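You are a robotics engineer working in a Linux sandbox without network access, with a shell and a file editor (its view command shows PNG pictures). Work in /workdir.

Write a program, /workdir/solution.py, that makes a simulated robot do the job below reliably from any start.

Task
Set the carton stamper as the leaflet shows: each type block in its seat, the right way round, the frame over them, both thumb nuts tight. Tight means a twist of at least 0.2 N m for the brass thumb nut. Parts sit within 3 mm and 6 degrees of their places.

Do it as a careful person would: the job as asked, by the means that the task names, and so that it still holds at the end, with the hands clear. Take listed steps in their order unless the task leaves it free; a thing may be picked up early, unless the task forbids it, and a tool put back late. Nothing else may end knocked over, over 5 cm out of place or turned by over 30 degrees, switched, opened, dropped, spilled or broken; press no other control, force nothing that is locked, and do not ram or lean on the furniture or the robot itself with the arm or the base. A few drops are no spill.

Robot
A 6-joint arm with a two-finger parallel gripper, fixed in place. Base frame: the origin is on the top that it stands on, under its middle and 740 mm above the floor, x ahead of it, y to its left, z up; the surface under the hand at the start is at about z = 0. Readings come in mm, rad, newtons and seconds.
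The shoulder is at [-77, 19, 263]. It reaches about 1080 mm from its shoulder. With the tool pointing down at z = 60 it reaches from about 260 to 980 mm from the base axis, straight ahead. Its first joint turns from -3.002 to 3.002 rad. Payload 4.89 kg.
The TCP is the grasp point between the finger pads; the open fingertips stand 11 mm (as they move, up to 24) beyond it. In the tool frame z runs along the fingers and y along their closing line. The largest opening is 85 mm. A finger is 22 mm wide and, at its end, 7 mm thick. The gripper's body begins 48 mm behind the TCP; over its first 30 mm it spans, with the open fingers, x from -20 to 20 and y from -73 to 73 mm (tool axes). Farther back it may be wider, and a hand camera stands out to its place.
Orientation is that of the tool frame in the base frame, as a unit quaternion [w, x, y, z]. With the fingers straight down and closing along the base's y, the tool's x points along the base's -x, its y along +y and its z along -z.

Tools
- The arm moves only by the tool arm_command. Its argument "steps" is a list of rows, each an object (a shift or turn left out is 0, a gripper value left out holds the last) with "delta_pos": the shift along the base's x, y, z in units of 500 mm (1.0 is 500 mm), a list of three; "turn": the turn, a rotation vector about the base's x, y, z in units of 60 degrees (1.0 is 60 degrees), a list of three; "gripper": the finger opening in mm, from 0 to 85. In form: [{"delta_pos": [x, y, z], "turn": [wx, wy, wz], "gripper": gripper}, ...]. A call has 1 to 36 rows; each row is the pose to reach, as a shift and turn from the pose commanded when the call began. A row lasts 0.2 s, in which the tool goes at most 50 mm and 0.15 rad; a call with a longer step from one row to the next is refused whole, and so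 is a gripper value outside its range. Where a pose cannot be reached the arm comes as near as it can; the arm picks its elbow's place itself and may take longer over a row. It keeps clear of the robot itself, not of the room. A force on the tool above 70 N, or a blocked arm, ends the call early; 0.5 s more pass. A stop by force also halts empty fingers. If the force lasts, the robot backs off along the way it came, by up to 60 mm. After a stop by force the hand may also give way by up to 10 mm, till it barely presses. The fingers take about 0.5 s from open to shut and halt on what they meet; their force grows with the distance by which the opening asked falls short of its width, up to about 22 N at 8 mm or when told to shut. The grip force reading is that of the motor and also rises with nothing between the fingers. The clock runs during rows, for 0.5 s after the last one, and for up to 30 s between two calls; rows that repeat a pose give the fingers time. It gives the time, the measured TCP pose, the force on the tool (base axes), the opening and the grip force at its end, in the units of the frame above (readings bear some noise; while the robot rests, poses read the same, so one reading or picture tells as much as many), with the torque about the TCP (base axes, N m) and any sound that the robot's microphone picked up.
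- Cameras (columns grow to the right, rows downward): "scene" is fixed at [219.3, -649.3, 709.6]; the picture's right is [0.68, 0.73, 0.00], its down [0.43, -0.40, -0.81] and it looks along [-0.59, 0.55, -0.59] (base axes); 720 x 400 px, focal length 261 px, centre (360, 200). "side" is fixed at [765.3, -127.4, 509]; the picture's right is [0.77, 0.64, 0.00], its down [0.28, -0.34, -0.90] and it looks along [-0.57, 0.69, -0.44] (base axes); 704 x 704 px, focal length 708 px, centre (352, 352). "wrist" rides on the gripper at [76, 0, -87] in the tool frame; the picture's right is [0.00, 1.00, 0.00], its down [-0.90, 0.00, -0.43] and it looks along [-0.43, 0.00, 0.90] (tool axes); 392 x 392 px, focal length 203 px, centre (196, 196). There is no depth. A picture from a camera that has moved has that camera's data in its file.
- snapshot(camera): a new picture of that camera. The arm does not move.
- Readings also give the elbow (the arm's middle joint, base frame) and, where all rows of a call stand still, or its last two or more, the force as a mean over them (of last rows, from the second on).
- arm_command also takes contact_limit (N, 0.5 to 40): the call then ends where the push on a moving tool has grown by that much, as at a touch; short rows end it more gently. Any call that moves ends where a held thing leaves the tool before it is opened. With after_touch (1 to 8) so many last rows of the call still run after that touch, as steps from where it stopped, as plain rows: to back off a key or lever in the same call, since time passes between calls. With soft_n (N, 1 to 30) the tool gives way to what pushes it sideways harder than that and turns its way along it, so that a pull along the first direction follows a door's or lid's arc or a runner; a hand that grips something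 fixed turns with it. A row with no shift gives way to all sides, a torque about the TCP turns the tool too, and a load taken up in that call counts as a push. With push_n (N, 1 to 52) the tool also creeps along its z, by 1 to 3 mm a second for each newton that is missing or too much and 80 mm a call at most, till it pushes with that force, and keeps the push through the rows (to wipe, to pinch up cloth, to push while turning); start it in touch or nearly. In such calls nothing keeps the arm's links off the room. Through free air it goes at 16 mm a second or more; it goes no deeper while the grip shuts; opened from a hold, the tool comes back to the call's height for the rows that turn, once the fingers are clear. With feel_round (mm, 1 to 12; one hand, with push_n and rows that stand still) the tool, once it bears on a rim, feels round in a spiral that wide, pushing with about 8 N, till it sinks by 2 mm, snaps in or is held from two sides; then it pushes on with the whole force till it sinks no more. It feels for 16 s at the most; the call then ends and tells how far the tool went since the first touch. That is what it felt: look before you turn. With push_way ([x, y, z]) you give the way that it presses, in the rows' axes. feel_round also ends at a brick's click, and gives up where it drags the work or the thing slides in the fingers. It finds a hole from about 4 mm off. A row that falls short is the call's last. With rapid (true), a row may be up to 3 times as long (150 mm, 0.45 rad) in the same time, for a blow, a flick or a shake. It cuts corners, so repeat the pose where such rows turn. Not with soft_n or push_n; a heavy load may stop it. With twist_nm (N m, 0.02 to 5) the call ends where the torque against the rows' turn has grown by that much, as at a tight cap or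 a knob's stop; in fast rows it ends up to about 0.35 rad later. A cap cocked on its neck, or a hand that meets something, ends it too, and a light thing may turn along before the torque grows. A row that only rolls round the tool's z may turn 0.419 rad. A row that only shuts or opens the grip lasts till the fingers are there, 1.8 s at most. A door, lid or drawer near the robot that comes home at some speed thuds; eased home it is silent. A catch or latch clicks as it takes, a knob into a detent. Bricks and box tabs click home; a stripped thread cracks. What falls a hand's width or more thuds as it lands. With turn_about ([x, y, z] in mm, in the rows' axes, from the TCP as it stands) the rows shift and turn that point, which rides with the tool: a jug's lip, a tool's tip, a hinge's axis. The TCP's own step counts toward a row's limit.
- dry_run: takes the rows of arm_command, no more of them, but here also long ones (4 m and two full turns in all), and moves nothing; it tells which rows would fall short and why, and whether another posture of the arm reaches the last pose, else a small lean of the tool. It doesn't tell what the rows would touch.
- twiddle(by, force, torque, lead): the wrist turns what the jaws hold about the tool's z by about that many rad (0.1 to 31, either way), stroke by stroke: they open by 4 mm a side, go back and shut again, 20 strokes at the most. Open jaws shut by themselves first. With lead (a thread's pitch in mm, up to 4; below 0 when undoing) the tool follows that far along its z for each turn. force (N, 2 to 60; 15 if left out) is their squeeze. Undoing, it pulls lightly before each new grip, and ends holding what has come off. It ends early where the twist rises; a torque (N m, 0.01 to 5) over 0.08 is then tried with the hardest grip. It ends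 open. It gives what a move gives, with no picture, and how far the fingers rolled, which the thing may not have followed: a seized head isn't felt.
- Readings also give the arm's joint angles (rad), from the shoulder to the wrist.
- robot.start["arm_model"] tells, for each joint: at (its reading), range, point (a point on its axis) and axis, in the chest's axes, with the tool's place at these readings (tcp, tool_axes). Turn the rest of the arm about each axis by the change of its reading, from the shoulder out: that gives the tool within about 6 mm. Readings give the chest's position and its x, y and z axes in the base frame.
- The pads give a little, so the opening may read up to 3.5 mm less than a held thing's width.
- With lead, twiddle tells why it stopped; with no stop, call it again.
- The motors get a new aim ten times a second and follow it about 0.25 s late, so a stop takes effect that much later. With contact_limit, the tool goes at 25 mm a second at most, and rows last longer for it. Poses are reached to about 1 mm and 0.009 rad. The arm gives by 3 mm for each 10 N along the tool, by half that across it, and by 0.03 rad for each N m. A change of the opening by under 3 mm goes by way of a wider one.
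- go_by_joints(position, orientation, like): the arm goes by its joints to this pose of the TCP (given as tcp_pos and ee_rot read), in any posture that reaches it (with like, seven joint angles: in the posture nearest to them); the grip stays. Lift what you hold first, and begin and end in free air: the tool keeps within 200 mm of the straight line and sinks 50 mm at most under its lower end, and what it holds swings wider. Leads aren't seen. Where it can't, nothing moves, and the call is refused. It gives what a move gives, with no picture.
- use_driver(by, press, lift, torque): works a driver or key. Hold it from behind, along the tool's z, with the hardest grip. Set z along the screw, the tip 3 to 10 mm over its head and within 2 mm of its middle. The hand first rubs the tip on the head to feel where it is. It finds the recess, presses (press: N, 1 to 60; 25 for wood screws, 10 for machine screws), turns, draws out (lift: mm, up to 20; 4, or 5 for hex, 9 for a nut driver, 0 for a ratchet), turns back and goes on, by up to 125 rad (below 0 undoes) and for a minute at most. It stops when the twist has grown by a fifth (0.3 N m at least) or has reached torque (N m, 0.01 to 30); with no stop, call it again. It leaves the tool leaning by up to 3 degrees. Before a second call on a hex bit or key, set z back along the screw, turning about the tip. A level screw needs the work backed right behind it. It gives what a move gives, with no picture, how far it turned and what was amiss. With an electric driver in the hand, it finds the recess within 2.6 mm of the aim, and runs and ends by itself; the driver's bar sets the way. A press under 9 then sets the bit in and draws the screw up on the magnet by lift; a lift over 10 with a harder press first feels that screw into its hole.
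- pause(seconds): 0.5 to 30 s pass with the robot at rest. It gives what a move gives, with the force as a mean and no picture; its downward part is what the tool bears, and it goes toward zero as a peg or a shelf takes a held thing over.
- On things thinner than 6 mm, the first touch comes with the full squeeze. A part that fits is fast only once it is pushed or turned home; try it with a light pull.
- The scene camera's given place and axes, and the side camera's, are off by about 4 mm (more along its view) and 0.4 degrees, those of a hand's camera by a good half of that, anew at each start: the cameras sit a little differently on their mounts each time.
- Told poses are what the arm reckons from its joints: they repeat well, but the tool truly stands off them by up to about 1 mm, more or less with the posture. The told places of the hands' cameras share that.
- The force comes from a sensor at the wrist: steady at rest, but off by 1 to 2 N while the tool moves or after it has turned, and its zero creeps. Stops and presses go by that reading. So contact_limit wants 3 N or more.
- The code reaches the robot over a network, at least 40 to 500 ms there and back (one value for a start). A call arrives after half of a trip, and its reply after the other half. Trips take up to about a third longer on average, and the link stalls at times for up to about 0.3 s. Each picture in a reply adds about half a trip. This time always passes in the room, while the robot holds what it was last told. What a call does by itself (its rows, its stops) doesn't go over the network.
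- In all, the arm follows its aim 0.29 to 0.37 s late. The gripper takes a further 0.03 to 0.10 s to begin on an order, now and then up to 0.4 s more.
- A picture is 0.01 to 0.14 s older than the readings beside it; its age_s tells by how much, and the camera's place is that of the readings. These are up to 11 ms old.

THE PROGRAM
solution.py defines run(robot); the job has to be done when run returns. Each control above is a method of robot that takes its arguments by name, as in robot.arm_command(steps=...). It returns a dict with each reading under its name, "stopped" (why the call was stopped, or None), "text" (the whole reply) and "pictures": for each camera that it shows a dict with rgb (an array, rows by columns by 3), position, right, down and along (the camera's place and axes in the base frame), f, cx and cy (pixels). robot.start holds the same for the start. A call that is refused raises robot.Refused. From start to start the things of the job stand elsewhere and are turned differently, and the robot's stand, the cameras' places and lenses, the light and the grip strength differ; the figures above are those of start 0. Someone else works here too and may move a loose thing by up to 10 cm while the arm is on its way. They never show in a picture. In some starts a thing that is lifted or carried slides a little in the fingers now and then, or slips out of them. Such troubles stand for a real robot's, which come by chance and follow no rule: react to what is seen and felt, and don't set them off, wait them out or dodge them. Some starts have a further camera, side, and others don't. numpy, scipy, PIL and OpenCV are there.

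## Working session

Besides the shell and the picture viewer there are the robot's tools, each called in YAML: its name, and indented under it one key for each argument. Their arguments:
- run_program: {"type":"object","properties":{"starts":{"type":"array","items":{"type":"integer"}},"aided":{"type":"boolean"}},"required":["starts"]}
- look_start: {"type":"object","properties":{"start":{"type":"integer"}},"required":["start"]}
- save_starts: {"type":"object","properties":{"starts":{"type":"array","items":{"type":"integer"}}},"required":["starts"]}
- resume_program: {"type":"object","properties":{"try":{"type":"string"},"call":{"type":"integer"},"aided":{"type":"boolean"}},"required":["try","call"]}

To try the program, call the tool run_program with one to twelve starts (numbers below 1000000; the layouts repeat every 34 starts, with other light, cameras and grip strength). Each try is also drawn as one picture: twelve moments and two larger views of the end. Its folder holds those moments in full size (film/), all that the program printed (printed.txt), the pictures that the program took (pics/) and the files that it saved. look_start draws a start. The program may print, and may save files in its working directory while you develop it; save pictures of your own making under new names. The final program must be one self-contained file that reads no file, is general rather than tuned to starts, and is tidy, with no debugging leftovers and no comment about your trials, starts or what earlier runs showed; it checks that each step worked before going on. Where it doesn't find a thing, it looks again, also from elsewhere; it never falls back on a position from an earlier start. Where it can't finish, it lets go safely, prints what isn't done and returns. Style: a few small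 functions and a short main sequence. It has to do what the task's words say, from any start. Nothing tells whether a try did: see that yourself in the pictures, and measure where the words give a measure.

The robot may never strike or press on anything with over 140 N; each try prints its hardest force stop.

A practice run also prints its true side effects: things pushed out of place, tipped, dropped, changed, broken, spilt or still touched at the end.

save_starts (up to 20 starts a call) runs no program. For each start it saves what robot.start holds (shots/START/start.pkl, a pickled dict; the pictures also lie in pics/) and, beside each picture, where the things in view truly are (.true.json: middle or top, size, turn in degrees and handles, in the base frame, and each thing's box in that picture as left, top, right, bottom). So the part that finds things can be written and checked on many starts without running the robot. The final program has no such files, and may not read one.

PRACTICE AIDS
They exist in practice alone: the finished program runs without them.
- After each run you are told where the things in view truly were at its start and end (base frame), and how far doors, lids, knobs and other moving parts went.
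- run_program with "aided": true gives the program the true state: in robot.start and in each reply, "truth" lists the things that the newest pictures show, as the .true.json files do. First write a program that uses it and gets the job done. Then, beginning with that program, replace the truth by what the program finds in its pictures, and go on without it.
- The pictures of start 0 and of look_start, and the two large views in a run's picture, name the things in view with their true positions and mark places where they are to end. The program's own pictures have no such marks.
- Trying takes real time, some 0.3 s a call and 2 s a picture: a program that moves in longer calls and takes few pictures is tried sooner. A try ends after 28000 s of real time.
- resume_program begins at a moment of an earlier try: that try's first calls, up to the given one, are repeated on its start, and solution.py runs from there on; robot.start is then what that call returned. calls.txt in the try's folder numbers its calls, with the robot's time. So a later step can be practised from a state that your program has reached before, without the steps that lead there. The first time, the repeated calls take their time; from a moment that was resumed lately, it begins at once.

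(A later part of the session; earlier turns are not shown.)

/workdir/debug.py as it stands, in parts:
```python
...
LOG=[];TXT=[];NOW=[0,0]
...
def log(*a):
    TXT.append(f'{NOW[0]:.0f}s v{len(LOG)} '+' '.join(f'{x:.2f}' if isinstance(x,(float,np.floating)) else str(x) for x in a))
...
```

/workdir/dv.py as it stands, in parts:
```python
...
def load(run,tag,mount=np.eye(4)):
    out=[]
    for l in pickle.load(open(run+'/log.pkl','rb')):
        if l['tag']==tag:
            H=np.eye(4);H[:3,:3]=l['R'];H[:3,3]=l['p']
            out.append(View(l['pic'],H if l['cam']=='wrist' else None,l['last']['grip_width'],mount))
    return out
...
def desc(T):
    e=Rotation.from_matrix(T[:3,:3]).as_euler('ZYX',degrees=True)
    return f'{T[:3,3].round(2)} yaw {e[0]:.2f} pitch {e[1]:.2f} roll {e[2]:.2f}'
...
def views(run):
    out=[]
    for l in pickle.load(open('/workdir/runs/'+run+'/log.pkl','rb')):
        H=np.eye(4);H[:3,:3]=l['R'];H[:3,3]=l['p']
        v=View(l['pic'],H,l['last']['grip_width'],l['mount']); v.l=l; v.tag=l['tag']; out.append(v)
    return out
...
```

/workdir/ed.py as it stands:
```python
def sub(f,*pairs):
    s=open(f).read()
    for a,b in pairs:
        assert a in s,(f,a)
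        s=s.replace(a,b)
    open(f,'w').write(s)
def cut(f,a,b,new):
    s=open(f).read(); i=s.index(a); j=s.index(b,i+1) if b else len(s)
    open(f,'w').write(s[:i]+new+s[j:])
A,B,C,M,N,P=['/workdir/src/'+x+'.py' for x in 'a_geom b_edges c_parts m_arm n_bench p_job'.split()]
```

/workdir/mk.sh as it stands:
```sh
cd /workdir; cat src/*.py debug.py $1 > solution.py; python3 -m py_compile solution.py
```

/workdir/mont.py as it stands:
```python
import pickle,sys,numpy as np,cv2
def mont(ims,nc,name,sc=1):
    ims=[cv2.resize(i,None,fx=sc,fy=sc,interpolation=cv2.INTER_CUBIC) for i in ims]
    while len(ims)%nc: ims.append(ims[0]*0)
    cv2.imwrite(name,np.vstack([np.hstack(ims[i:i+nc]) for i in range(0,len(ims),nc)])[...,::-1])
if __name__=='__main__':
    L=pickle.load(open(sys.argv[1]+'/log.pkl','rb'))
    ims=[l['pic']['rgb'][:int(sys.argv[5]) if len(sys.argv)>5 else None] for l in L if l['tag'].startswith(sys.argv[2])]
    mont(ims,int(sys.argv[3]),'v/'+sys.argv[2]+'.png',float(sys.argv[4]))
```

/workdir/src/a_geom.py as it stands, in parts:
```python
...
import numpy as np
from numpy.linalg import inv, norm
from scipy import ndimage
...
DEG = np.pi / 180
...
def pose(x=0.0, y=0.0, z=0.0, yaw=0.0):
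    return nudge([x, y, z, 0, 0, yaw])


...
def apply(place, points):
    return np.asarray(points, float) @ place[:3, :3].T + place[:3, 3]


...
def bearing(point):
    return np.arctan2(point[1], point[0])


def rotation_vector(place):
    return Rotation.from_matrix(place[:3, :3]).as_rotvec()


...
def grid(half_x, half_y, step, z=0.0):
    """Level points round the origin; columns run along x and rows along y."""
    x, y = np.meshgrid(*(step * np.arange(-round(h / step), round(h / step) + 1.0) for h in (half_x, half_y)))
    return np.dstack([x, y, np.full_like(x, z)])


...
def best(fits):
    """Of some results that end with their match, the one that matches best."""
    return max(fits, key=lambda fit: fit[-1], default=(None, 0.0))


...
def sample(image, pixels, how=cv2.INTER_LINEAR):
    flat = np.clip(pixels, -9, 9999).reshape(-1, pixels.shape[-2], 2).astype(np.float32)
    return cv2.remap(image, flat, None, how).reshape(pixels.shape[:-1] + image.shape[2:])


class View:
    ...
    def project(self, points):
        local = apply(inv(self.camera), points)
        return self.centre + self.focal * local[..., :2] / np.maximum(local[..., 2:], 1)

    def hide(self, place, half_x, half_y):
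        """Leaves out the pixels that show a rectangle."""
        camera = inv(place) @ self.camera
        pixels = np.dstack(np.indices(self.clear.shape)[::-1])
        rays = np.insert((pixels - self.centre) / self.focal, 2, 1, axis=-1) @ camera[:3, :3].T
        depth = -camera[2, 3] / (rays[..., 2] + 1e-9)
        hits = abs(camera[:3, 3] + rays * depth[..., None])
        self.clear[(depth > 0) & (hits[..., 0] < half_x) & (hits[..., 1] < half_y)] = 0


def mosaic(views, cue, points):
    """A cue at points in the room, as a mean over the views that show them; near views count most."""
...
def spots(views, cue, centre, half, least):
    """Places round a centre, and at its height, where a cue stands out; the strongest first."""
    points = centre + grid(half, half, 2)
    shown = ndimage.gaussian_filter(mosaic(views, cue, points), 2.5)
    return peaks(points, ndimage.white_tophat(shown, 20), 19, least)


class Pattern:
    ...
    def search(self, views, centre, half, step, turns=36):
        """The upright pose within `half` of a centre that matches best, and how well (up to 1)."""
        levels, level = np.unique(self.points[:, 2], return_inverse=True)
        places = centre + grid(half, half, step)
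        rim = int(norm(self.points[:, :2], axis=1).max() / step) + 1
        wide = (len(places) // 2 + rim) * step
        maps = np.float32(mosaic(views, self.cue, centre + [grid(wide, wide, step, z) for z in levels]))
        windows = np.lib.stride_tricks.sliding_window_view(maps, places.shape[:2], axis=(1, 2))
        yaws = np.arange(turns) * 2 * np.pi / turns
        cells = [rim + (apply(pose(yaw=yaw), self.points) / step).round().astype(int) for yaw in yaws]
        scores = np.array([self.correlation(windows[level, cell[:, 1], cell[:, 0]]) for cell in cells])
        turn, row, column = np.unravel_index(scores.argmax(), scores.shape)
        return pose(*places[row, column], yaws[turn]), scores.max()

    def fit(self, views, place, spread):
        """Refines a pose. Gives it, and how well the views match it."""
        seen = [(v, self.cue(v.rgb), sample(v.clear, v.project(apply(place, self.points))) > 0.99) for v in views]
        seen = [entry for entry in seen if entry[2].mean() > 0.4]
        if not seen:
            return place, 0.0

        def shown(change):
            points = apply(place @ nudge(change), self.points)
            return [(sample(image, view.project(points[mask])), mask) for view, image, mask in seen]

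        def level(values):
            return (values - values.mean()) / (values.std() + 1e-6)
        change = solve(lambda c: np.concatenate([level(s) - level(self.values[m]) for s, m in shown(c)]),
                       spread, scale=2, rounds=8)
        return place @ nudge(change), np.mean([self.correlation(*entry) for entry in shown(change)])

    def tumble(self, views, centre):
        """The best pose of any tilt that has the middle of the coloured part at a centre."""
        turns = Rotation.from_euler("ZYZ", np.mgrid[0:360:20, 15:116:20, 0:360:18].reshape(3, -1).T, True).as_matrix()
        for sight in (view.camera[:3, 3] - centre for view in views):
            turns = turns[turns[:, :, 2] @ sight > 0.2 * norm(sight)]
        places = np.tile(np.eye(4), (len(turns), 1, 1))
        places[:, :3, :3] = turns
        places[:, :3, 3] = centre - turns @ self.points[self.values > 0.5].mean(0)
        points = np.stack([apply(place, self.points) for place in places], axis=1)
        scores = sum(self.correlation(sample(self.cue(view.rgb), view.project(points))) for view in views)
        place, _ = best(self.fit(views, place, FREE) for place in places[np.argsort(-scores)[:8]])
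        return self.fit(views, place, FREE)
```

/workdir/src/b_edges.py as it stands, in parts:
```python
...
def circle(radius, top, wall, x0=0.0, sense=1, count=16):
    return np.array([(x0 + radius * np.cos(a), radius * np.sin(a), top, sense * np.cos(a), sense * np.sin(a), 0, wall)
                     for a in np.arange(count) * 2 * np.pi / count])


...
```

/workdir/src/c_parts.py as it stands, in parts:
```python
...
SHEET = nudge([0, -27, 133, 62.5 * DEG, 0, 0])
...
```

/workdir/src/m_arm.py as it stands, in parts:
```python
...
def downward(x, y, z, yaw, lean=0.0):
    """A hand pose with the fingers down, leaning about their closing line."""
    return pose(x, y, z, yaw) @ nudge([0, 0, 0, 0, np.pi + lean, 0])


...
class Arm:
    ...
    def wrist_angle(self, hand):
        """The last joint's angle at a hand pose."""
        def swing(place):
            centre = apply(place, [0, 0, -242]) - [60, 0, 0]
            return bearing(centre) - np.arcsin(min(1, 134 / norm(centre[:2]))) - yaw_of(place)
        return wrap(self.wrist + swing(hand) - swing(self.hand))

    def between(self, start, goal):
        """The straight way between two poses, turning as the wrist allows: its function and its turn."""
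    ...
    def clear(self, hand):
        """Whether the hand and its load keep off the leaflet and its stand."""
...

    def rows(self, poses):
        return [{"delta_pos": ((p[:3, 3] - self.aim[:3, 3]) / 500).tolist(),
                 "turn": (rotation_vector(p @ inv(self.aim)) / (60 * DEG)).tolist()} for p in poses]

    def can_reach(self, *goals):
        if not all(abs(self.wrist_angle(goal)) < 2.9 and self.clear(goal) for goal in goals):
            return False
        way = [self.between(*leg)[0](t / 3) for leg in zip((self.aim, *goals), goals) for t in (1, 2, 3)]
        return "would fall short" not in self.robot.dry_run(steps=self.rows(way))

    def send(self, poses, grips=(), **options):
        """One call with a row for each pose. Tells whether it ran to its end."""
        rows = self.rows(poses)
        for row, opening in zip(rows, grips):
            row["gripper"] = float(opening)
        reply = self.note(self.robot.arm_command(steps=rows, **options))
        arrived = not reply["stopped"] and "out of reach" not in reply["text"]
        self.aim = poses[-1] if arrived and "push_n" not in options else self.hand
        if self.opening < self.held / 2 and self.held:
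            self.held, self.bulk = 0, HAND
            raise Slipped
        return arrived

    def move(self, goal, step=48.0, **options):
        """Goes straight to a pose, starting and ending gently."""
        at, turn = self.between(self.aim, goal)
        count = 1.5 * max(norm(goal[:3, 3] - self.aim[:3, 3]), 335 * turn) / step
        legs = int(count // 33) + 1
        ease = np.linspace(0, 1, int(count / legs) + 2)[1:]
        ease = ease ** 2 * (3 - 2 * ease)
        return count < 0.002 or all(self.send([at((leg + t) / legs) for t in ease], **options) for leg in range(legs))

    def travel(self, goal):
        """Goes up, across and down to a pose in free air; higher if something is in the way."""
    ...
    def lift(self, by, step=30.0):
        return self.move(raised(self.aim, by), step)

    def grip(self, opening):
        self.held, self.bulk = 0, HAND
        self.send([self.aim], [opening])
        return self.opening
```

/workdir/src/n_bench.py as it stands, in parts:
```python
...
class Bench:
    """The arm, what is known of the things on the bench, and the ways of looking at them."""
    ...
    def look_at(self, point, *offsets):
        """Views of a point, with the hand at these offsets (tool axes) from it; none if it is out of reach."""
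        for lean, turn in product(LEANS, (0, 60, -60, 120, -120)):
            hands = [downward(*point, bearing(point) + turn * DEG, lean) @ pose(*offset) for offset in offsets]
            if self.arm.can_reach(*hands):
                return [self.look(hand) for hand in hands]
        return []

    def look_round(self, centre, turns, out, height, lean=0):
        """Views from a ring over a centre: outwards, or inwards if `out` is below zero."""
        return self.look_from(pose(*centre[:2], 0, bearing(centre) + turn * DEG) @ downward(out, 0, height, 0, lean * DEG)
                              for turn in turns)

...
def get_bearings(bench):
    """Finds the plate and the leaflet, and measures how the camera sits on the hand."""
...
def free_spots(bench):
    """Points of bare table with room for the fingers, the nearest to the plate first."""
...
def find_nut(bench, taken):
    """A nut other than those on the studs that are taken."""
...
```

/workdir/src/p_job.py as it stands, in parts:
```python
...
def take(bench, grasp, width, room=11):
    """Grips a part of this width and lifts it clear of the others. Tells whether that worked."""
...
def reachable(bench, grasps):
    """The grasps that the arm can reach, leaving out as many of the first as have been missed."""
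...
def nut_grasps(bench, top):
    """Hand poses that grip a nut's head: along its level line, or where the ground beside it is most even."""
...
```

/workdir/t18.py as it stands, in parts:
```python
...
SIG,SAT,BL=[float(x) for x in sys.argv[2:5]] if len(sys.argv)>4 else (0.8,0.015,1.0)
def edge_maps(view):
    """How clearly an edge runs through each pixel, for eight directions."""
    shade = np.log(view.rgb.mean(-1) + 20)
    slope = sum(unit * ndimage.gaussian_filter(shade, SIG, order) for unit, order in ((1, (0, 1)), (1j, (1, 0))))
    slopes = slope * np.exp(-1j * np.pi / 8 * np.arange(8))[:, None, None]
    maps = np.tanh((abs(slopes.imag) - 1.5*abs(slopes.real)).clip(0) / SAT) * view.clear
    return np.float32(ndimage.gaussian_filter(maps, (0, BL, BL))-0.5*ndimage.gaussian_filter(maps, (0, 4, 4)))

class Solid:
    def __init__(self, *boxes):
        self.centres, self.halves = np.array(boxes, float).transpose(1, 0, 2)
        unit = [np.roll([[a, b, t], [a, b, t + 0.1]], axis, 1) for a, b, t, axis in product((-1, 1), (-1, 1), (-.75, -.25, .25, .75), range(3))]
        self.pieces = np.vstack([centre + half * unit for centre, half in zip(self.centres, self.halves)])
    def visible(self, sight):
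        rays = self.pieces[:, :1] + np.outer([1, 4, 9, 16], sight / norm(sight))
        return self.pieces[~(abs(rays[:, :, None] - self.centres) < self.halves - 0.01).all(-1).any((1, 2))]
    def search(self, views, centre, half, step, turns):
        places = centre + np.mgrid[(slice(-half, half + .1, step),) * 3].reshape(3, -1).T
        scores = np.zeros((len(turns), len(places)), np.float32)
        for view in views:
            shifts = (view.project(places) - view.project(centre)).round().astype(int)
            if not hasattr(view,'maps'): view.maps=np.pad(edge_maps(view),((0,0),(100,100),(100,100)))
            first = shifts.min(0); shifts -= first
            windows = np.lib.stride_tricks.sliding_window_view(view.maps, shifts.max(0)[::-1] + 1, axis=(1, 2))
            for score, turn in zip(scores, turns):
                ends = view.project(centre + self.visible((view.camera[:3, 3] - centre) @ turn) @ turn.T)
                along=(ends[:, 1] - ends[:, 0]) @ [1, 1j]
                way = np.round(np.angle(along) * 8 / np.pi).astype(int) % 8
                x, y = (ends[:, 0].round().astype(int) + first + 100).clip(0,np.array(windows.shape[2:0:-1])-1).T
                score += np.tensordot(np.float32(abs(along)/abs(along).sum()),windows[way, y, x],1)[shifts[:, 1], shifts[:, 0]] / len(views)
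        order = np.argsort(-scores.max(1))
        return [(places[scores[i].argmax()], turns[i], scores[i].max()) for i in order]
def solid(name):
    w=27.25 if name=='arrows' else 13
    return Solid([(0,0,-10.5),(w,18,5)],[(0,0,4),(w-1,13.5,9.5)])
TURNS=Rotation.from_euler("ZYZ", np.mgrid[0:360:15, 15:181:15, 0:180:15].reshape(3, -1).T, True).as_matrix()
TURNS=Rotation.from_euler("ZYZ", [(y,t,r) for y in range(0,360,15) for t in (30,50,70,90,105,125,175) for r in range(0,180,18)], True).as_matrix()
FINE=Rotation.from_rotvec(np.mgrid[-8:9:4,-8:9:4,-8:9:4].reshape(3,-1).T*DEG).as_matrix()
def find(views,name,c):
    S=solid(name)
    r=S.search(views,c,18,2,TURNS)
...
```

View /workdir/v/a.png

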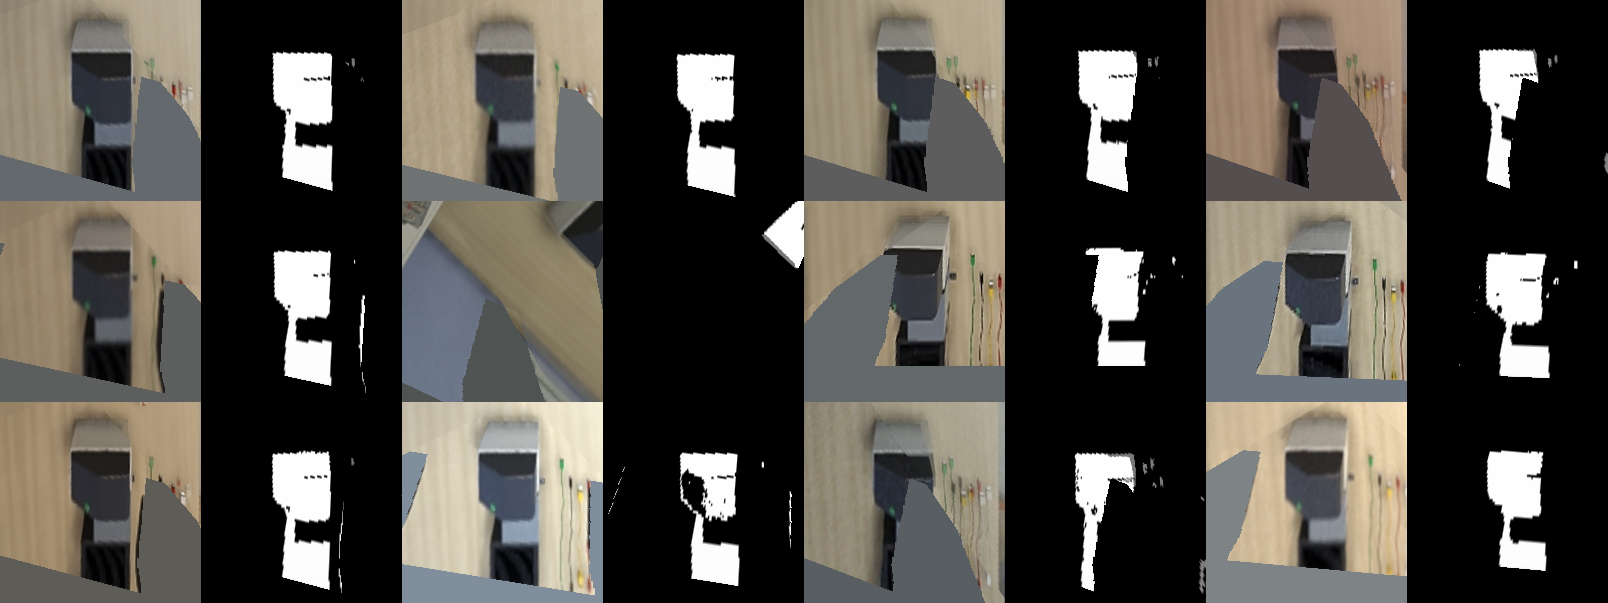

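```bash
cd /workdir && cat > t20.py <<'E'
from t17 import *
def paleness(rgb):
    least = rgb.min(-1)
    return (least / np.percentile(least, 60)).clip(0.9)
def shading(rgb):
    shade=np.log(rgb.mean(-1)+20)
    return ndimage.gaussian_gradient_magnitude(shade,0.8)
ims=[]
for run,true in (('017_start11',(306,482)),('017_start14',(238,883))):
    A=views(run); S=[v for v in A if v.tag=='surveys']
    for v in S: v.hide(v.l['leaflet']@SHEET,212,150)
    idx=[i for i,v in enumerate(A) if v.tag=='surveys']; groups=np.split(idx,np.where(np.diff(idx)>1)[0]+1)
    for g in groups[1:4]:
        V=[A[i] for i in g][:6]; c=V[0].l['plate'][:3,3]+[0,0,32]
        sp=spots(V,paleness,c,550,0.05)
        d=[round(norm(s[:2]-true)) for s in sp]; print(run,len(V),len(sp),np.argmin(d),min(d))
        pts=c+grid(500,500,2); m=mosaic(V,paleness,pts)
        im=np.dstack([mosaic(V,lambda x:x[...,k].copy(),pts) for k in range(3)]).astype(np.uint8)
        for s in sp: cv2.circle(im,tuple(((s-c)[:2]/2+250).astype(int).tolist()),9,(0,255,0),1)
        ims.append(im)
mont(ims,3,'v/a.png',1)
E
python3 t20.py
```

```text
017_start11 3 110 1 4
017_start11 3 104 1 2
017_start11 3 122 1 2
017_start14 4 133 14 8
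017_start14 5 152 9 10
017_start14 4 132 1 10
```

View /workdir/v/a.png

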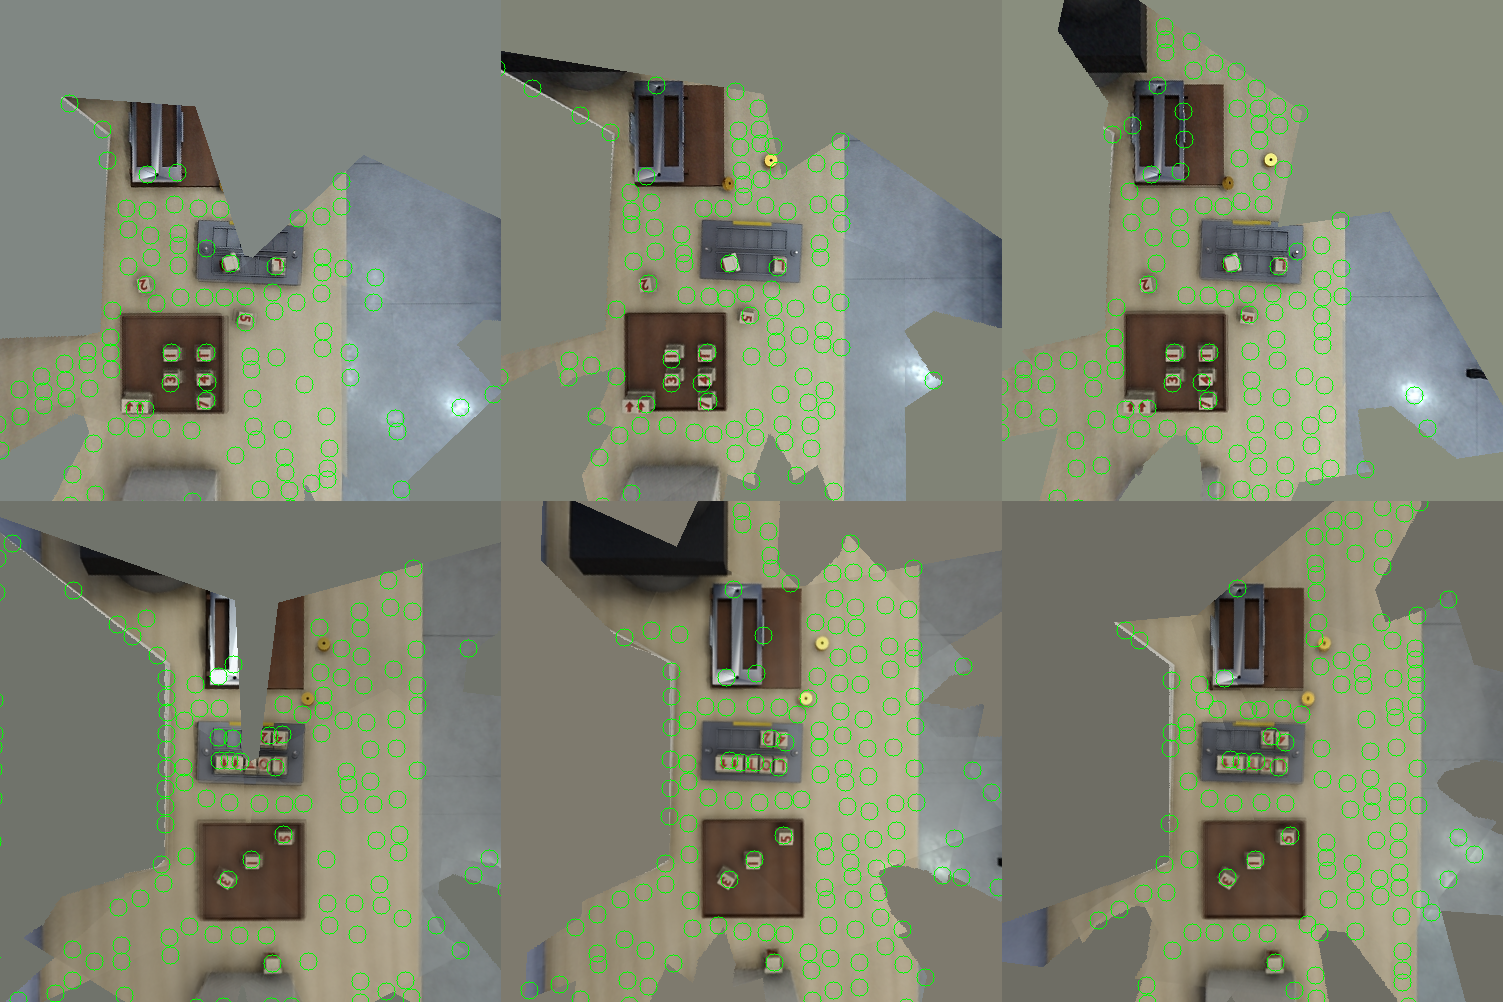

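```bash
cd /workdir && cp exp.py old/exp_tumble.py && cat > exp.py <<'E'
def _run(robot):
    bench=Bench(robot); arm=bench.arm; c=np.array([300,450,0.])
    for turns,out,h,lean in (((-140,-85,-30,30,85,140),170,340,0),(range(-165,160,45),-40,130,-15)):
      for t in turns:
        goal=pose(*c[:2], 0, bearing(c) + t * DEG) @ downward(out, 0, h, 0, lean * DEG)
        way=[arm.between(arm.aim,goal)[0](k/3) for k in (1,2,3)]
        r=robot.dry_run(steps=arm.rows(way)); ok=arm.can_reach(goal)
        print(t,ok,round(arm.wrist,2),round(arm.wrist_angle(goal),2),str(r.get('would fall short'))[:150])
        if ok: arm.travel(goal)
E
sh mk.sh exp.py
```

```text
(no output)
```

run_program:
  starts: [11]
  aided: true

```text
start 11: the program ran to its end; ended at 47 s after 42 calls; force stops 0; side effects: none; picture: runs/020_start11/film.png
truly, at the start (base frame, mm): steel stamp plate middle [350.0, 455.0, 19.0], turned 3.0 degrees; arrows block middle [118.0, 765.0, 21.0], turned -179.0 degrees; letter t block middle [256.0, 664.0, 21.0], turned 90.0 degrees; letter o block middle [206.0, 571.0, 16.0], turned -92.0 degrees; letter l block middle [190.0, 771.0, 21.0], turned 91.0 degrees; figure five block middle [340.0, 591.0, 16.0], turned -82.0 degrees; figure three block middle [190.0, 712.0, 21.0], turned 90.0 degrees; figure seven block middle [256.0, 760.0, 21.0], turned 90.0 degrees; figure two block middle [135.0, 523.0, 16.0], turned -9.0 degrees; figure four block middle [256.0, 712.0, 21.0], turned 90.0 degrees; silver clamping frame middle [162.0, 210.0, 27.0], turned 90.0 degrees; brass thumb nut middle [393.0, 266.0, 7.0], turned -21.0 degrees; brass thumb nut middle [302.0, 315.0, 10.0], turned 109.0 degrees; figure one block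 middle [190.0, 664.0, 21.0], turned 90.0 degrees; wooden type tray middle [190.0, 688.0, 6.0], turned 90.0 degrees; carton stamper leaflet middle [-50.0, 406.0, 133.0], turned 95.0 degrees
truly, at the end (base frame, mm): steel stamp plate middle [350.0, 455.0, 19.0], turned 3.0 degrees; arrows block middle [118.0, 765.0, 21.0], turned -179.0 degrees; letter t block middle [256.0, 664.0, 21.0], turned 90.0 degrees; letter o block middle [206.0, 571.0, 16.0], turned -92.0 degrees; letter l block middle [190.0, 771.0, 21.0], turned 91.0 degrees; figure five block middle [340.0, 591.0, 16.0], turned -82.0 degrees; figure three block middle [190.0, 712.0, 21.0], turned 90.0 degrees; figure seven block middle [256.0, 760.0, 21.0], turned 90.0 degrees; figure two block middle [135.0, 523.0, 16.0], turned -9.0 degrees; figure four block middle [256.0, 712.0, 21.0], turned 90.0 degrees; silver clamping frame middle [162.0, 210.0, 27.0], turned 90.0 degrees; brass thumb nut middle [393.0, 266.0, 7.0], turned -21.0 degrees; brass thumb nut middle [302.0, 315.0, 10.0], turned 109.0 degrees; figure one block middle [190.0, 664.0, 21.0], turned 90.0 degrees; wooden type tray middle [190.0, 688.0, 6.0], turned 90.0 degrees; wooden parts board middle [200.0, 210.0, 9.0], turned 90.0 degrees
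-140 True 0.84 1.93 None
-85 True 1.93 1.0 None
-30 True 1.01 0.26 None
30 True 0.26 -0.52 None
85 True -0.52 -1.33 None
140 True -1.32 -2.38 None
-165 False -2.38 2.78 row 2, 3 (row 2: joint 6 at its end (1 is at the shoulder); short by 46.0 mm and 2.129 rad; another posture of the arm reaches the last pose)
-120 False -2.38 2.1 row 3 (row 3: joint 6 at its end (1 is at the shoulder); short by 22.0 mm and 1.187 rad; another posture of the arm reaches the last pose)
-75 False -2.38 1.34 row 3 (row 3: joint 6 at its end (1 is at the shoulder); short by 33.0 mm and 1.937 rad; another posture of the arm reaches the last pose)
-30 True -2.38 0.44 None
15 True 0.43 -0.55 None
60 True -0.52 -1.41 None
105 True -1.42 -2.17 None
150 True -2.2 -2.86 None
```

```bash
cd /workdir && python3 - <<'E'
from ed import *
cut(M,"    def rows(self","    def send(",'''    def rows(self, poses):
        """A call's rows for a way through some poses; their turns run on beyond half a turn."""
        rows, turn = [], np.zeros(3)
        for place in poses:
            short = rotation_vector(place @ inv(self.aim))
            turn = short if norm(short - turn) < np.pi else short * (1 - 2 * np.pi / norm(short))
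            shift = place[:3, 3] - self.aim[:3, 3]
            rows.append({"delta_pos": (shift / 500).tolist(), "turn": (turn / (60 * DEG)).tolist()})
        return rows

    def can_reach(self, *goals):
        if all(abs(self.wrist_angle(goal)) < 2.9 and self.clear(goal) for goal in goals):
            way = [self.between(*leg)[0](t / 6) for leg in zip((self.aim, *goals), goals) for t in range(1, 7)]
            with suppress(self.robot.Refused):
                return "would fall short" not in self.robot.dry_run(steps=self.rows(way))
        return False

''')
sub(M,("count // 33","count // 32"))
sub('exp.py',("(range(-165,160,45),-40,130,-15))","(range(-165,160,45),-60,165,-15),((-165,150,-165,150),-60,165,15),((-165,),-60,165,-25),((150,),-60,165,25))"),("k/3) for k in (1,2,3)","k/6) for k in range(1,7)"))
E
sh mk.sh exp.py
```

```text
(no output)
```

resume_program:
  try: "020_start11"
  call: 1
  aided: true

```text
start 11: the program ran to its end; ended at 149 s after 71 calls; force stops 0; side effects: none; picture: runs/021_start11/film.png
truly, at the start (base frame, mm): steel stamp plate middle [350.0, 455.0, 19.0], turned 3.0 degrees; arrows block middle [118.0, 765.0, 21.0], turned -179.0 degrees; letter t block middle [256.0, 664.0, 21.0], turned 90.0 degrees; letter o block middle [206.0, 571.0, 16.0], turned -92.0 degrees; letter l block middle [190.0, 771.0, 21.0], turned 91.0 degrees; figure five block middle [340.0, 591.0, 16.0], turned -82.0 degrees; figure three block middle [190.0, 712.0, 21.0], turned 90.0 degrees; figure seven block middle [256.0, 760.0, 21.0], turned 90.0 degrees; figure two block middle [135.0, 523.0, 16.0], turned -9.0 degrees; figure four block middle [256.0, 712.0, 21.0], turned 90.0 degrees; silver clamping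 frame middle [162.0, 210.0, 27.0], turned 90.0 degrees; brass thumb nut middle [393.0, 266.0, 7.0], turned -21.0 degrees; brass thumb nut middle [302.0, 315.0, 10.0], turned 109.0 degrees; figure one block middle [190.0, 664.0, 21.0], turned 90.0 degrees; wooden type tray middle [190.0, 688.0, 6.0], turned 90.0 degrees; carton stamper leaflet middle [-50.0, 406.0, 133.0], turned 95.0 degrees
truly, at the end (base frame, mm): steel stamp plate middle [350.0, 455.0, 19.0], turned 3.0 degrees; arrows block middle [118.0, 765.0, 21.0], turned -179.0 degrees; letter t block middle [256.0, 664.0, 21.0], turned 90.0 degrees; letter o block middle [206.0, 571.0, 16.0], turned -92.0 degrees; letter l block middle [190.0, 771.0, 21.0], turned 91.0 degrees; figure five block middle [340.0, 591.0, 16.0], turned -82.0 degrees; figure three block middle [190.0, 712.0, 21.0], turned 90.0 degrees; figure seven block middle [256.0, 760.0, 21.0], turned 90.0 degrees; figure two block middle [135.0, 523.0, 16.0], turned -9.0 degrees; figure four block middle [256.0, 712.0, 21.0], turned 90.0 degrees; silver clamping frame middle [162.0, 210.0, 27.0], turned 90.0 degrees; brass thumb nut middle [393.0, 266.0, 7.0], turned -21.0 degrees; brass thumb nut middle [302.0, 315.0, 10.0], turned 109.0 degrees; figure one block middle [190.0, 664.0, 21.0], turned 90.0 degrees; wooden type tray middle [190.0, 688.0, 6.0], turned 90.0 degrees; wooden parts board middle [200.0, 210.0, 9.0], turned 90.0 degrees
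-140 True 0.84 1.93 None
-85 True 1.92 1.0 None
-30 True 1.01 0.26 None
30 True 0.27 -0.52 None
85 True -0.53 -1.32 None
140 True -1.32 -2.38 None
-165 True -2.38 2.8 None
-120 True 2.81 2.14 None
-75 True 2.15 1.4 None
-30 True 1.37 0.46 None
15 True 0.45 -0.58 None
60 True -0.55 -1.46 None
105 True -1.47 -2.2 None
150 True -2.23 -2.87 None
-165 True -2.87 2.7 None
150 True 2.72 -2.77 None
-165 True -2.8 2.7 None
150 True 2.72 -2.77 None
-165 True -2.79 2.8 None
150 True 2.84 -2.72 None
```

```bash
cd /workdir && cp -r src old/src_022 && python3 - <<'E'
from ed import *
cut(A,"    def tumble(",None,"\n")
sub(A,('''    def hide(self, place''','''    def shows(self, points):
        return sample(self.clear, self.project(points)) > 0.99

    def hide(self, place'''),
("sample(v.clear, v.project(apply(place, self.points))) > 0.99) for","v.shows(apply(place, self.points))) for"),
("from numpy.linalg","from numpy.lib.stride_tricks import sliding_window_view\nfrom numpy.linalg"),
("np.lib.stride_tricks.sliding_window_view(maps","sliding_window_view(maps"))
s=open(B).read()
open(B,'w').write(s+'''def edge_maps(view):
    """How clearly an edge runs through each pixel, for eight directions."""
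    shade = np.log(view.rgb.mean(-1) + 20)
    slope = ndimage.gaussian_filter(shade, 0.8, (0, 1)) + 1j * ndimage.gaussian_filter(shade, 0.8, (1, 0))
    slopes = slope * np.exp(-1j * np.pi / 8 * np.arange(8))[:, None, None]
    maps = np.float32(np.tanh((abs(slopes.imag) - 1.5 * abs(slopes.real)).clip(0) / 0.015)) * view.clear
    return ndimage.gaussian_filter(maps, (0, 1, 1)) - 0.5 * ndimage.gaussian_filter(maps, (0, 4, 4))


class Solid:
    """Boxes or cylinders stacked along z (each by its middle's height and its half sizes), found by their outline."""
    FINE = Rotation.from_rotvec(np.mgrid[-8:9:4, -8:9:4, -8:9:4].reshape(3, -1).T * DEG).as_matrix()

    def __init__(self, heights, halves, round_=False):
        self.centres, self.halves = np.outer(heights, [0, 0, 1]), np.array(halves)
        self.order = 2 if round_ else np.inf
        if round_:
            unit = [[(np.cos(a), np.sin(a), z) for a in (t, t + 0.1)] for t in np.arange(16) * np.pi / 8 for z in (-1, 1)]
        else:
            unit = [np.roll([(a, b, t), (a, b, t + 0.1)], axis, 1)
                    for a, b, t, axis in product((-1, 1), (-1, 1), (-0.75, -0.25, 0.25, 0.75), range(3))]
        self.pieces = np.vstack([centre + half * unit for centre, half in zip(self.centres, self.halves)])
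        angles = product(range(0, 360, 15), (8, 30, 50, 70, 90, 105, 125, 148, 172), [0] if round_ else range(0, 180, 18))
        self.turns = Rotation.from_euler("ZYZ", list(angles), degrees=True).as_matrix()

    def visible(self, sight):
        """The pieces of the edges that the solid itself does not hide from a direction."""
        rays = self.pieces[:, :1] + np.outer([1, 4, 9, 16], sight / norm(sight))
        local = abs(rays[:, :, None] - self.centres) / self.halves
        return self.pieces[(np.maximum(norm(local[..., :2], self.order, -1), local[..., 2]) > 0.999).all((1, 2))]

    def search(self, views, centre, half, step, turns):
        """For each turn, the pose round a centre that matches best and how well; the best first."""
        places = centre + np.mgrid[(slice(-half, half + 1, step),) * 3].reshape(3, -1).T
        scores = np.zeros((len(turns), len(places)), np.float32)
        for view in views:
            shifts = (view.project(places) - view.project(centre)).round().astype(int)
            rim = abs(shifts).max()
            windows = sliding_window_view(np.pad(edge_maps(view), [(0,), (rim,), (rim,)]), (2 * rim + 1,) * 2, (1, 2))
            for score, turn in zip(scores, turns):
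                ends = view.project(centre + self.visible((view.camera[:3, 3] - centre) @ turn) @ turn.T)
                along = np.complex64((ends[:, 1] - ends[:, 0]) @ [1, 1j])
                way = np.round(np.angle(along) * 8 / np.pi).astype(int) % 8
                x, y = ends[:, 0].round().astype(int).clip(0, np.subtract(view.clear.shape[::-1], 1)).T
                shown = np.tensordot(abs(along) / abs(along).sum(), windows[way, y, x], 1)
                score += shown[shifts[:, 1] + rim, shifts[:, 0] + rim] / len(views)
        poses = np.tile(np.eye(4), (len(turns), 1, 1))
        poses[:, :3, :3], poses[:, :3, 3] = turns, places[scores.argmax(1)]
        return sorted(zip(poses, scores.max(1)), key=lambda fit: -fit[1])

    def find(self, views, centre, allowed):
        """The allowed pose of any tilt near a centre that matches best, and how well (up to about 0.5)."""
        rough = [place for place, _ in self.search(views, centre, 22, 2, self.turns) if allowed(place[:3, 3])]
        return best(self.search(views, place[:3, 3], 3, 1, self.FINE @ place[:3, :3])[0] for place in rough[:6])


''')
sub(C,("SHEET = ",'''BLOCK, WIDE_BLOCK = (Solid([-10.5, 4], [(half, 18, 5), (half - 1, 13.5, 9.5)]) for half in (13, 27.25))
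NUT_BODY = Solid([2, -4.5, 0], [(13, 13, 4.5), (7, 7, 2), (3, 3, 6.5)], round_=True)
SHEET = '''))
E
cat > exp.py <<'E'
def ring_near(bench,p): return bench.look_round(p, range(-135, 160, 72), -60, 165, -15)
def frame_views(bench,p): return bench.look_at(np.array([*p[:2],22]), (-40, 45, -150), (-40, -45, -150))
def above(bench,p): return bench.look_at(np.array([*p[:2],36]),(-50,0,-300))
def _run(robot):
    bench=Bench(robot); arm=bench.arm; get_bearings(bench); rng=np.random.default_rng(int(abs(bench.plate[0,3])*10))
    for k in range(12):
      try:
        top=find_nut(bench,[]); grasp=reachable(bench,nut_grasps(bench,top))[0]
        if not take(bench,grasp,25,12): print('miss'); continue
        arm.lift(85-arm.aim[2,3]); bench.misses=0
        p=bench.plate[:3,3]+rng.uniform(-60,60,3) if k%2 else free_spots(bench)[rng.integers(10)]
        arm.travel(downward(*p[:2],85,bearing(p),rng.uniform(-.1,.1)+(k>=6)*.9)); arm.grip(31); arm.lift(80); arm.grip(85)
        above(bench,p)
        t=min((t for t in LOG[-1]['truth'] if 'nut' in t['name']),key=lambda t:norm(t['centre'][:2]-p[:2]))
        print(k,t['centre'],t['tilt'],round(norm(t['centre'][:2]-p[:2])),end='; ')
        ring_near(bench,np.array(t['centre'])+rng.uniform(-12,12,3))
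        bench.last_seen=np.array(t['centre'])
        for l in LOG:
            if 'name' not in l: l['name']=k; l['t']=t; l['drop']=p
      except (Slipped,Unfinished) as e: print(k,repr(e)); arm.grip(60); arm.lift(40); bench.overview=[]
E
sh mk.sh exp.py; python3 - <<'E'
import json,glob
T=set()
for f in glob.glob('/workdir/shots/*/pics/*scene*.true.json'):
    j=json.load(open(f)); j=j if isinstance(j,list) else j.get('things',j)
    T|={(int(f.split('/')[3]),t['name'][:9],t.get('tilt',0)) for t in j if t.get('tilt',0)>3}
print(sorted(T))
E
```

```text
[(0, 'brass thu', 16), (6, 'brass thu', 42), (11, 'brass thu', 45), (18, 'brass thu', 40), (22, 'brass thu', 13), (22, 'brass thu', 15), (34, 'brass thu', 16), (68, 'brass thu', 16)]
```

run_program:
  starts: [8,26]
  aided: true

```text
start 8: the program ran to its end; ended at 832 s after 524 calls; force stops 0; side effects: none; picture: runs/022_start8/film.png
truly, at the start (base frame, mm): steel stamp plate middle [160.0, 445.0, 19.0], turned -80.0 degrees; arrows block middle [124.0, 736.0, 21.0], turned 90.0 degrees; letter t block middle [256.0, 664.0, 21.0], turned 90.0 degrees; letter o block middle [237.0, 617.0, 21.0], turned 3.0 degrees; letter l block middle [241.0, 727.0, 21.0], turned -163.0 degrees; figure five block middle [342.0, 505.0, 16.0], turned 171.0 degrees; figure three block middle [190.0, 712.0, 21.0], turned 90.0 degrees; figure seven block middle [342.0, 737.0, 16.0], turned -126.0 degrees; figure two block middle [134.0, 644.0, 21.0], turned 180.0 degrees; figure four block middle [327.0, 679.0, 16.0], turned 72.0 degrees; silver clamping frame middle [157.0, 206.0, 27.0], turned 89.0 degrees; brass thumb nut middle [385.0, 166.0, 7.0], turned -77.0 degrees; brass thumb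 nut middle [379.0, 411.0, 7.0], turned -89.0 degrees; figure one block middle [190.0, 664.0, 21.0], turned 90.0 degrees; wooden type tray middle [190.0, 688.0, 6.0], turned 90.0 degrees
truly, at the end (base frame, mm): steel stamp plate middle [160.0, 445.0, 19.0], turned -80.0 degrees; arrows block middle [124.0, 736.0, 21.0], turned 90.0 degrees; letter t block middle [256.0, 664.0, 21.0], turned 90.0 degrees; letter o block middle [237.0, 617.0, 21.0], turned 3.0 degrees; letter l block middle [241.0, 727.0, 21.0], turned -163.0 degrees; figure five block middle [342.0, 505.0, 16.0], turned 171.0 degrees; figure three block middle [190.0, 712.0, 21.0], turned 90.0 degrees; figure seven block middle [342.0, 737.0, 16.0], turned -126.0 degrees; figure two block middle [134.0, 644.0, 21.0], turned 180.0 degrees; figure four block middle [327.0, 679.0, 16.0], turned 72.0 degrees; silver clamping frame middle [157.0, 206.0, 27.0], turned 88.0 degrees; brass thumb nut middle [131.0, 431.0, 23.0], turned -23.0 degrees; brass thumb nut middle [379.0, 411.0, 7.0], turned -89.0 degrees; wooden parts board middle [195.0, 205.0, 9.0], turned 88.0 degrees; carton stamper leaflet middle [-93.0, 407.0, 133.0], turned 92.0 degrees; figure one block middle [190.0, 664.0, 21.0], turned 90.0 degrees
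0 [356.0, 306.0, 7.0] 0 3; 1 [139.0, 389.0, 21.0] 36 8; 2 [353.0, 307.0, 7.0] 0 5; 3 [200.0, 427.0, 21.0] 19 9; 4 [398.0, 348.0, 7.0] 180 44; 5 Slipped()
6 [303.0, 288.0, 11.0] 158 81; 7 [150.0, 383.0, 21.0] 166 38; 8 [354.0, 264.0, 7.0] 180 34; 9 [199.0, 391.0, 22.0] 165 6; 10 [354.0, 283.0, 7.0] 180 37; 11 [131.0, 431.0, 23.0] 158 25;

start 26: the program ran to its end; ended at 1395 s after 864 calls; force stops 0; side effects: pressed on walls with the arm or base; picture: runs/022_start26/film.png
truly, at the start (base frame, mm): steel stamp plate middle [277.0, 466.0, 19.0], turned -176.0 degrees; arrows block middle [124.0, 736.0, 21.0], turned 90.0 degrees; letter t block middle [254.0, 641.0, 21.0], turned 118.0 degrees; letter o block middle [177.0, 613.0, 21.0], turned -57.0 degrees; letter l block middle [190.0, 760.0, 21.0], turned 90.0 degrees; figure five block middle [392.0, 585.0, 16.0], turned 122.0 degrees; figure three block middle [190.0, 712.0, 21.0], turned 90.0 degrees; figure seven block middle [370.0, 714.0, 16.0], turned -65.0 degrees; figure two block middle [124.0, 616.0, 21.0], turned 90.0 degrees; figure four block middle [256.0, 712.0, 21.0], turned 90.0 degrees; silver clamping frame middle [165.0, 219.0, 27.0], turned 86.0 degrees; brass thumb nut middle [356.0, 254.0, 7.0], turned 159.0 degrees; brass thumb nut middle [301.0, 307.0, 15.0], turned 174.0 degrees; wooden parts board middle [203.0, 216.0, 9.0], turned 86.0 degrees; figure one block middle [190.0, 664.0, 21.0], turned 90.0 degrees; carton stamper leaflet middle [-70.0, 419.0, 133.0], turned 86.0 degrees
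truly, at the end (base frame, mm): steel stamp plate middle [277.0, 466.0, 19.0], turned -176.0 degrees; arrows block middle [124.0, 736.0, 21.0], turned 90.0 degrees; letter t block middle [254.0, 641.0, 21.0], turned 118.0 degrees; letter o block middle [177.0, 613.0, 21.0], turned -57.0 degrees; letter l block middle [190.0, 760.0, 21.0], turned 90.0 degrees; figure five block middle [392.0, 585.0, 16.0], turned 122.0 degrees; figure three block middle [190.0, 712.0, 21.0], turned 90.0 degrees; figure seven block middle [370.0, 714.0, 16.0], turned -65.0 degrees; figure two block middle [124.0, 616.0, 21.0], turned 90.0 degrees; figure four block middle [256.0, 712.0, 21.0], turned 90.0 degrees; silver clamping frame middle [165.0, 219.0, 27.0], turned 86.0 degrees; brass thumb nut middle [462.0, 482.0, 12.0], turned 133.0 degrees; brass thumb nut middle [276.0, 522.0, 21.0], turned -140.0 degrees; wooden parts board middle [203.0, 216.0, 9.0], turned 86.0 degrees
0 [403.0, 327.0, 7.0] 0 1; 1 [276.0, 522.0, 21.0] 4 1; 2 [462.0, 482.0, 12.0] 90 15; 3 Unfinished("the arm's way is blocked")
4 Unfinished("the arm's way is blocked")
5 Unfinished("the arm's way is blocked")
6 Unfinished("the arm's way is blocked")
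7 Unfinished("the arm's way is blocked")
8 Unfinished("the arm's way is blocked")
9 Unfinished("the arm's way is blocked")
10 Unfinished("the arm's way is blocked")
11 Unfinished("the arm's way is blocked")
```

```bash
cd /workdir && grep -n -B3 -m3 -E 'STOP|reach' runs/022_start26/log.txt | cut -c1-170; python3 - <<'E'
from dv import *
V=views('022_start26'); print(desc(V[20].l['leaflet']))
print([(i,v.hand[:3,3].round().astype(int).tolist()) for i,v in enumerate(V) if v.tag=='measure_nut'][9:40:3])
E
grep -n -i -m4 -E 'stop|block' runs/022_start26/calls.txt | cut -c1-250; sed -n 255,262p runs/022_start26/calls.txt | cut -c1-200
```

```text
8-411s v61 nut [114.1 194.8  56.6] y0.9 p-2.3 r-0.3 0.05
9-427s v64 nut [167.6 184.6  12. ] y0.0 p0.0 r0.0 0.00
10-442s v67 nut [196.  151.4  56. ] y-3.4 p2.6 r-32.5 0.00
11:448s v67 STOP stopped in row 6: the arm was blocked (upper arm on something outside); the commanded pose is now the measured one
12:449s v67 STOP stopped in row 3: the arm was blocked (upper arm on something outside); the commanded pose is now the measured one
13:452s v67 STOP stopped in row 3: the arm was blocked (upper arm on something outside); the commanded pose is now the measured one
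[-64.48 421.37   0.  ] yaw 86.00 pitch 0.00 roll 0.00
[(39, [393, 370, 105]), (49, [477, 599, 97]), (52, [317, 424, 105]), (55, [392, 370, 105]), (58, [143, 323, 86]), (61, [215, 338, 85]), (64, [222, 299, 85]), (67, [477, 599, 97]), (76, [473, 602, 105]), (79, [143, 323, 86]), (82, [222, 300, 86])]
255 435.9 s snapshot
256 438.2 s arm_command
257 438.7 s snapshot
258 440.4 s arm_command
259 442.4 s arm_command
260 442.9 s snapshot
261 444.5 s dry_run
262 447.5 s arm_command
```

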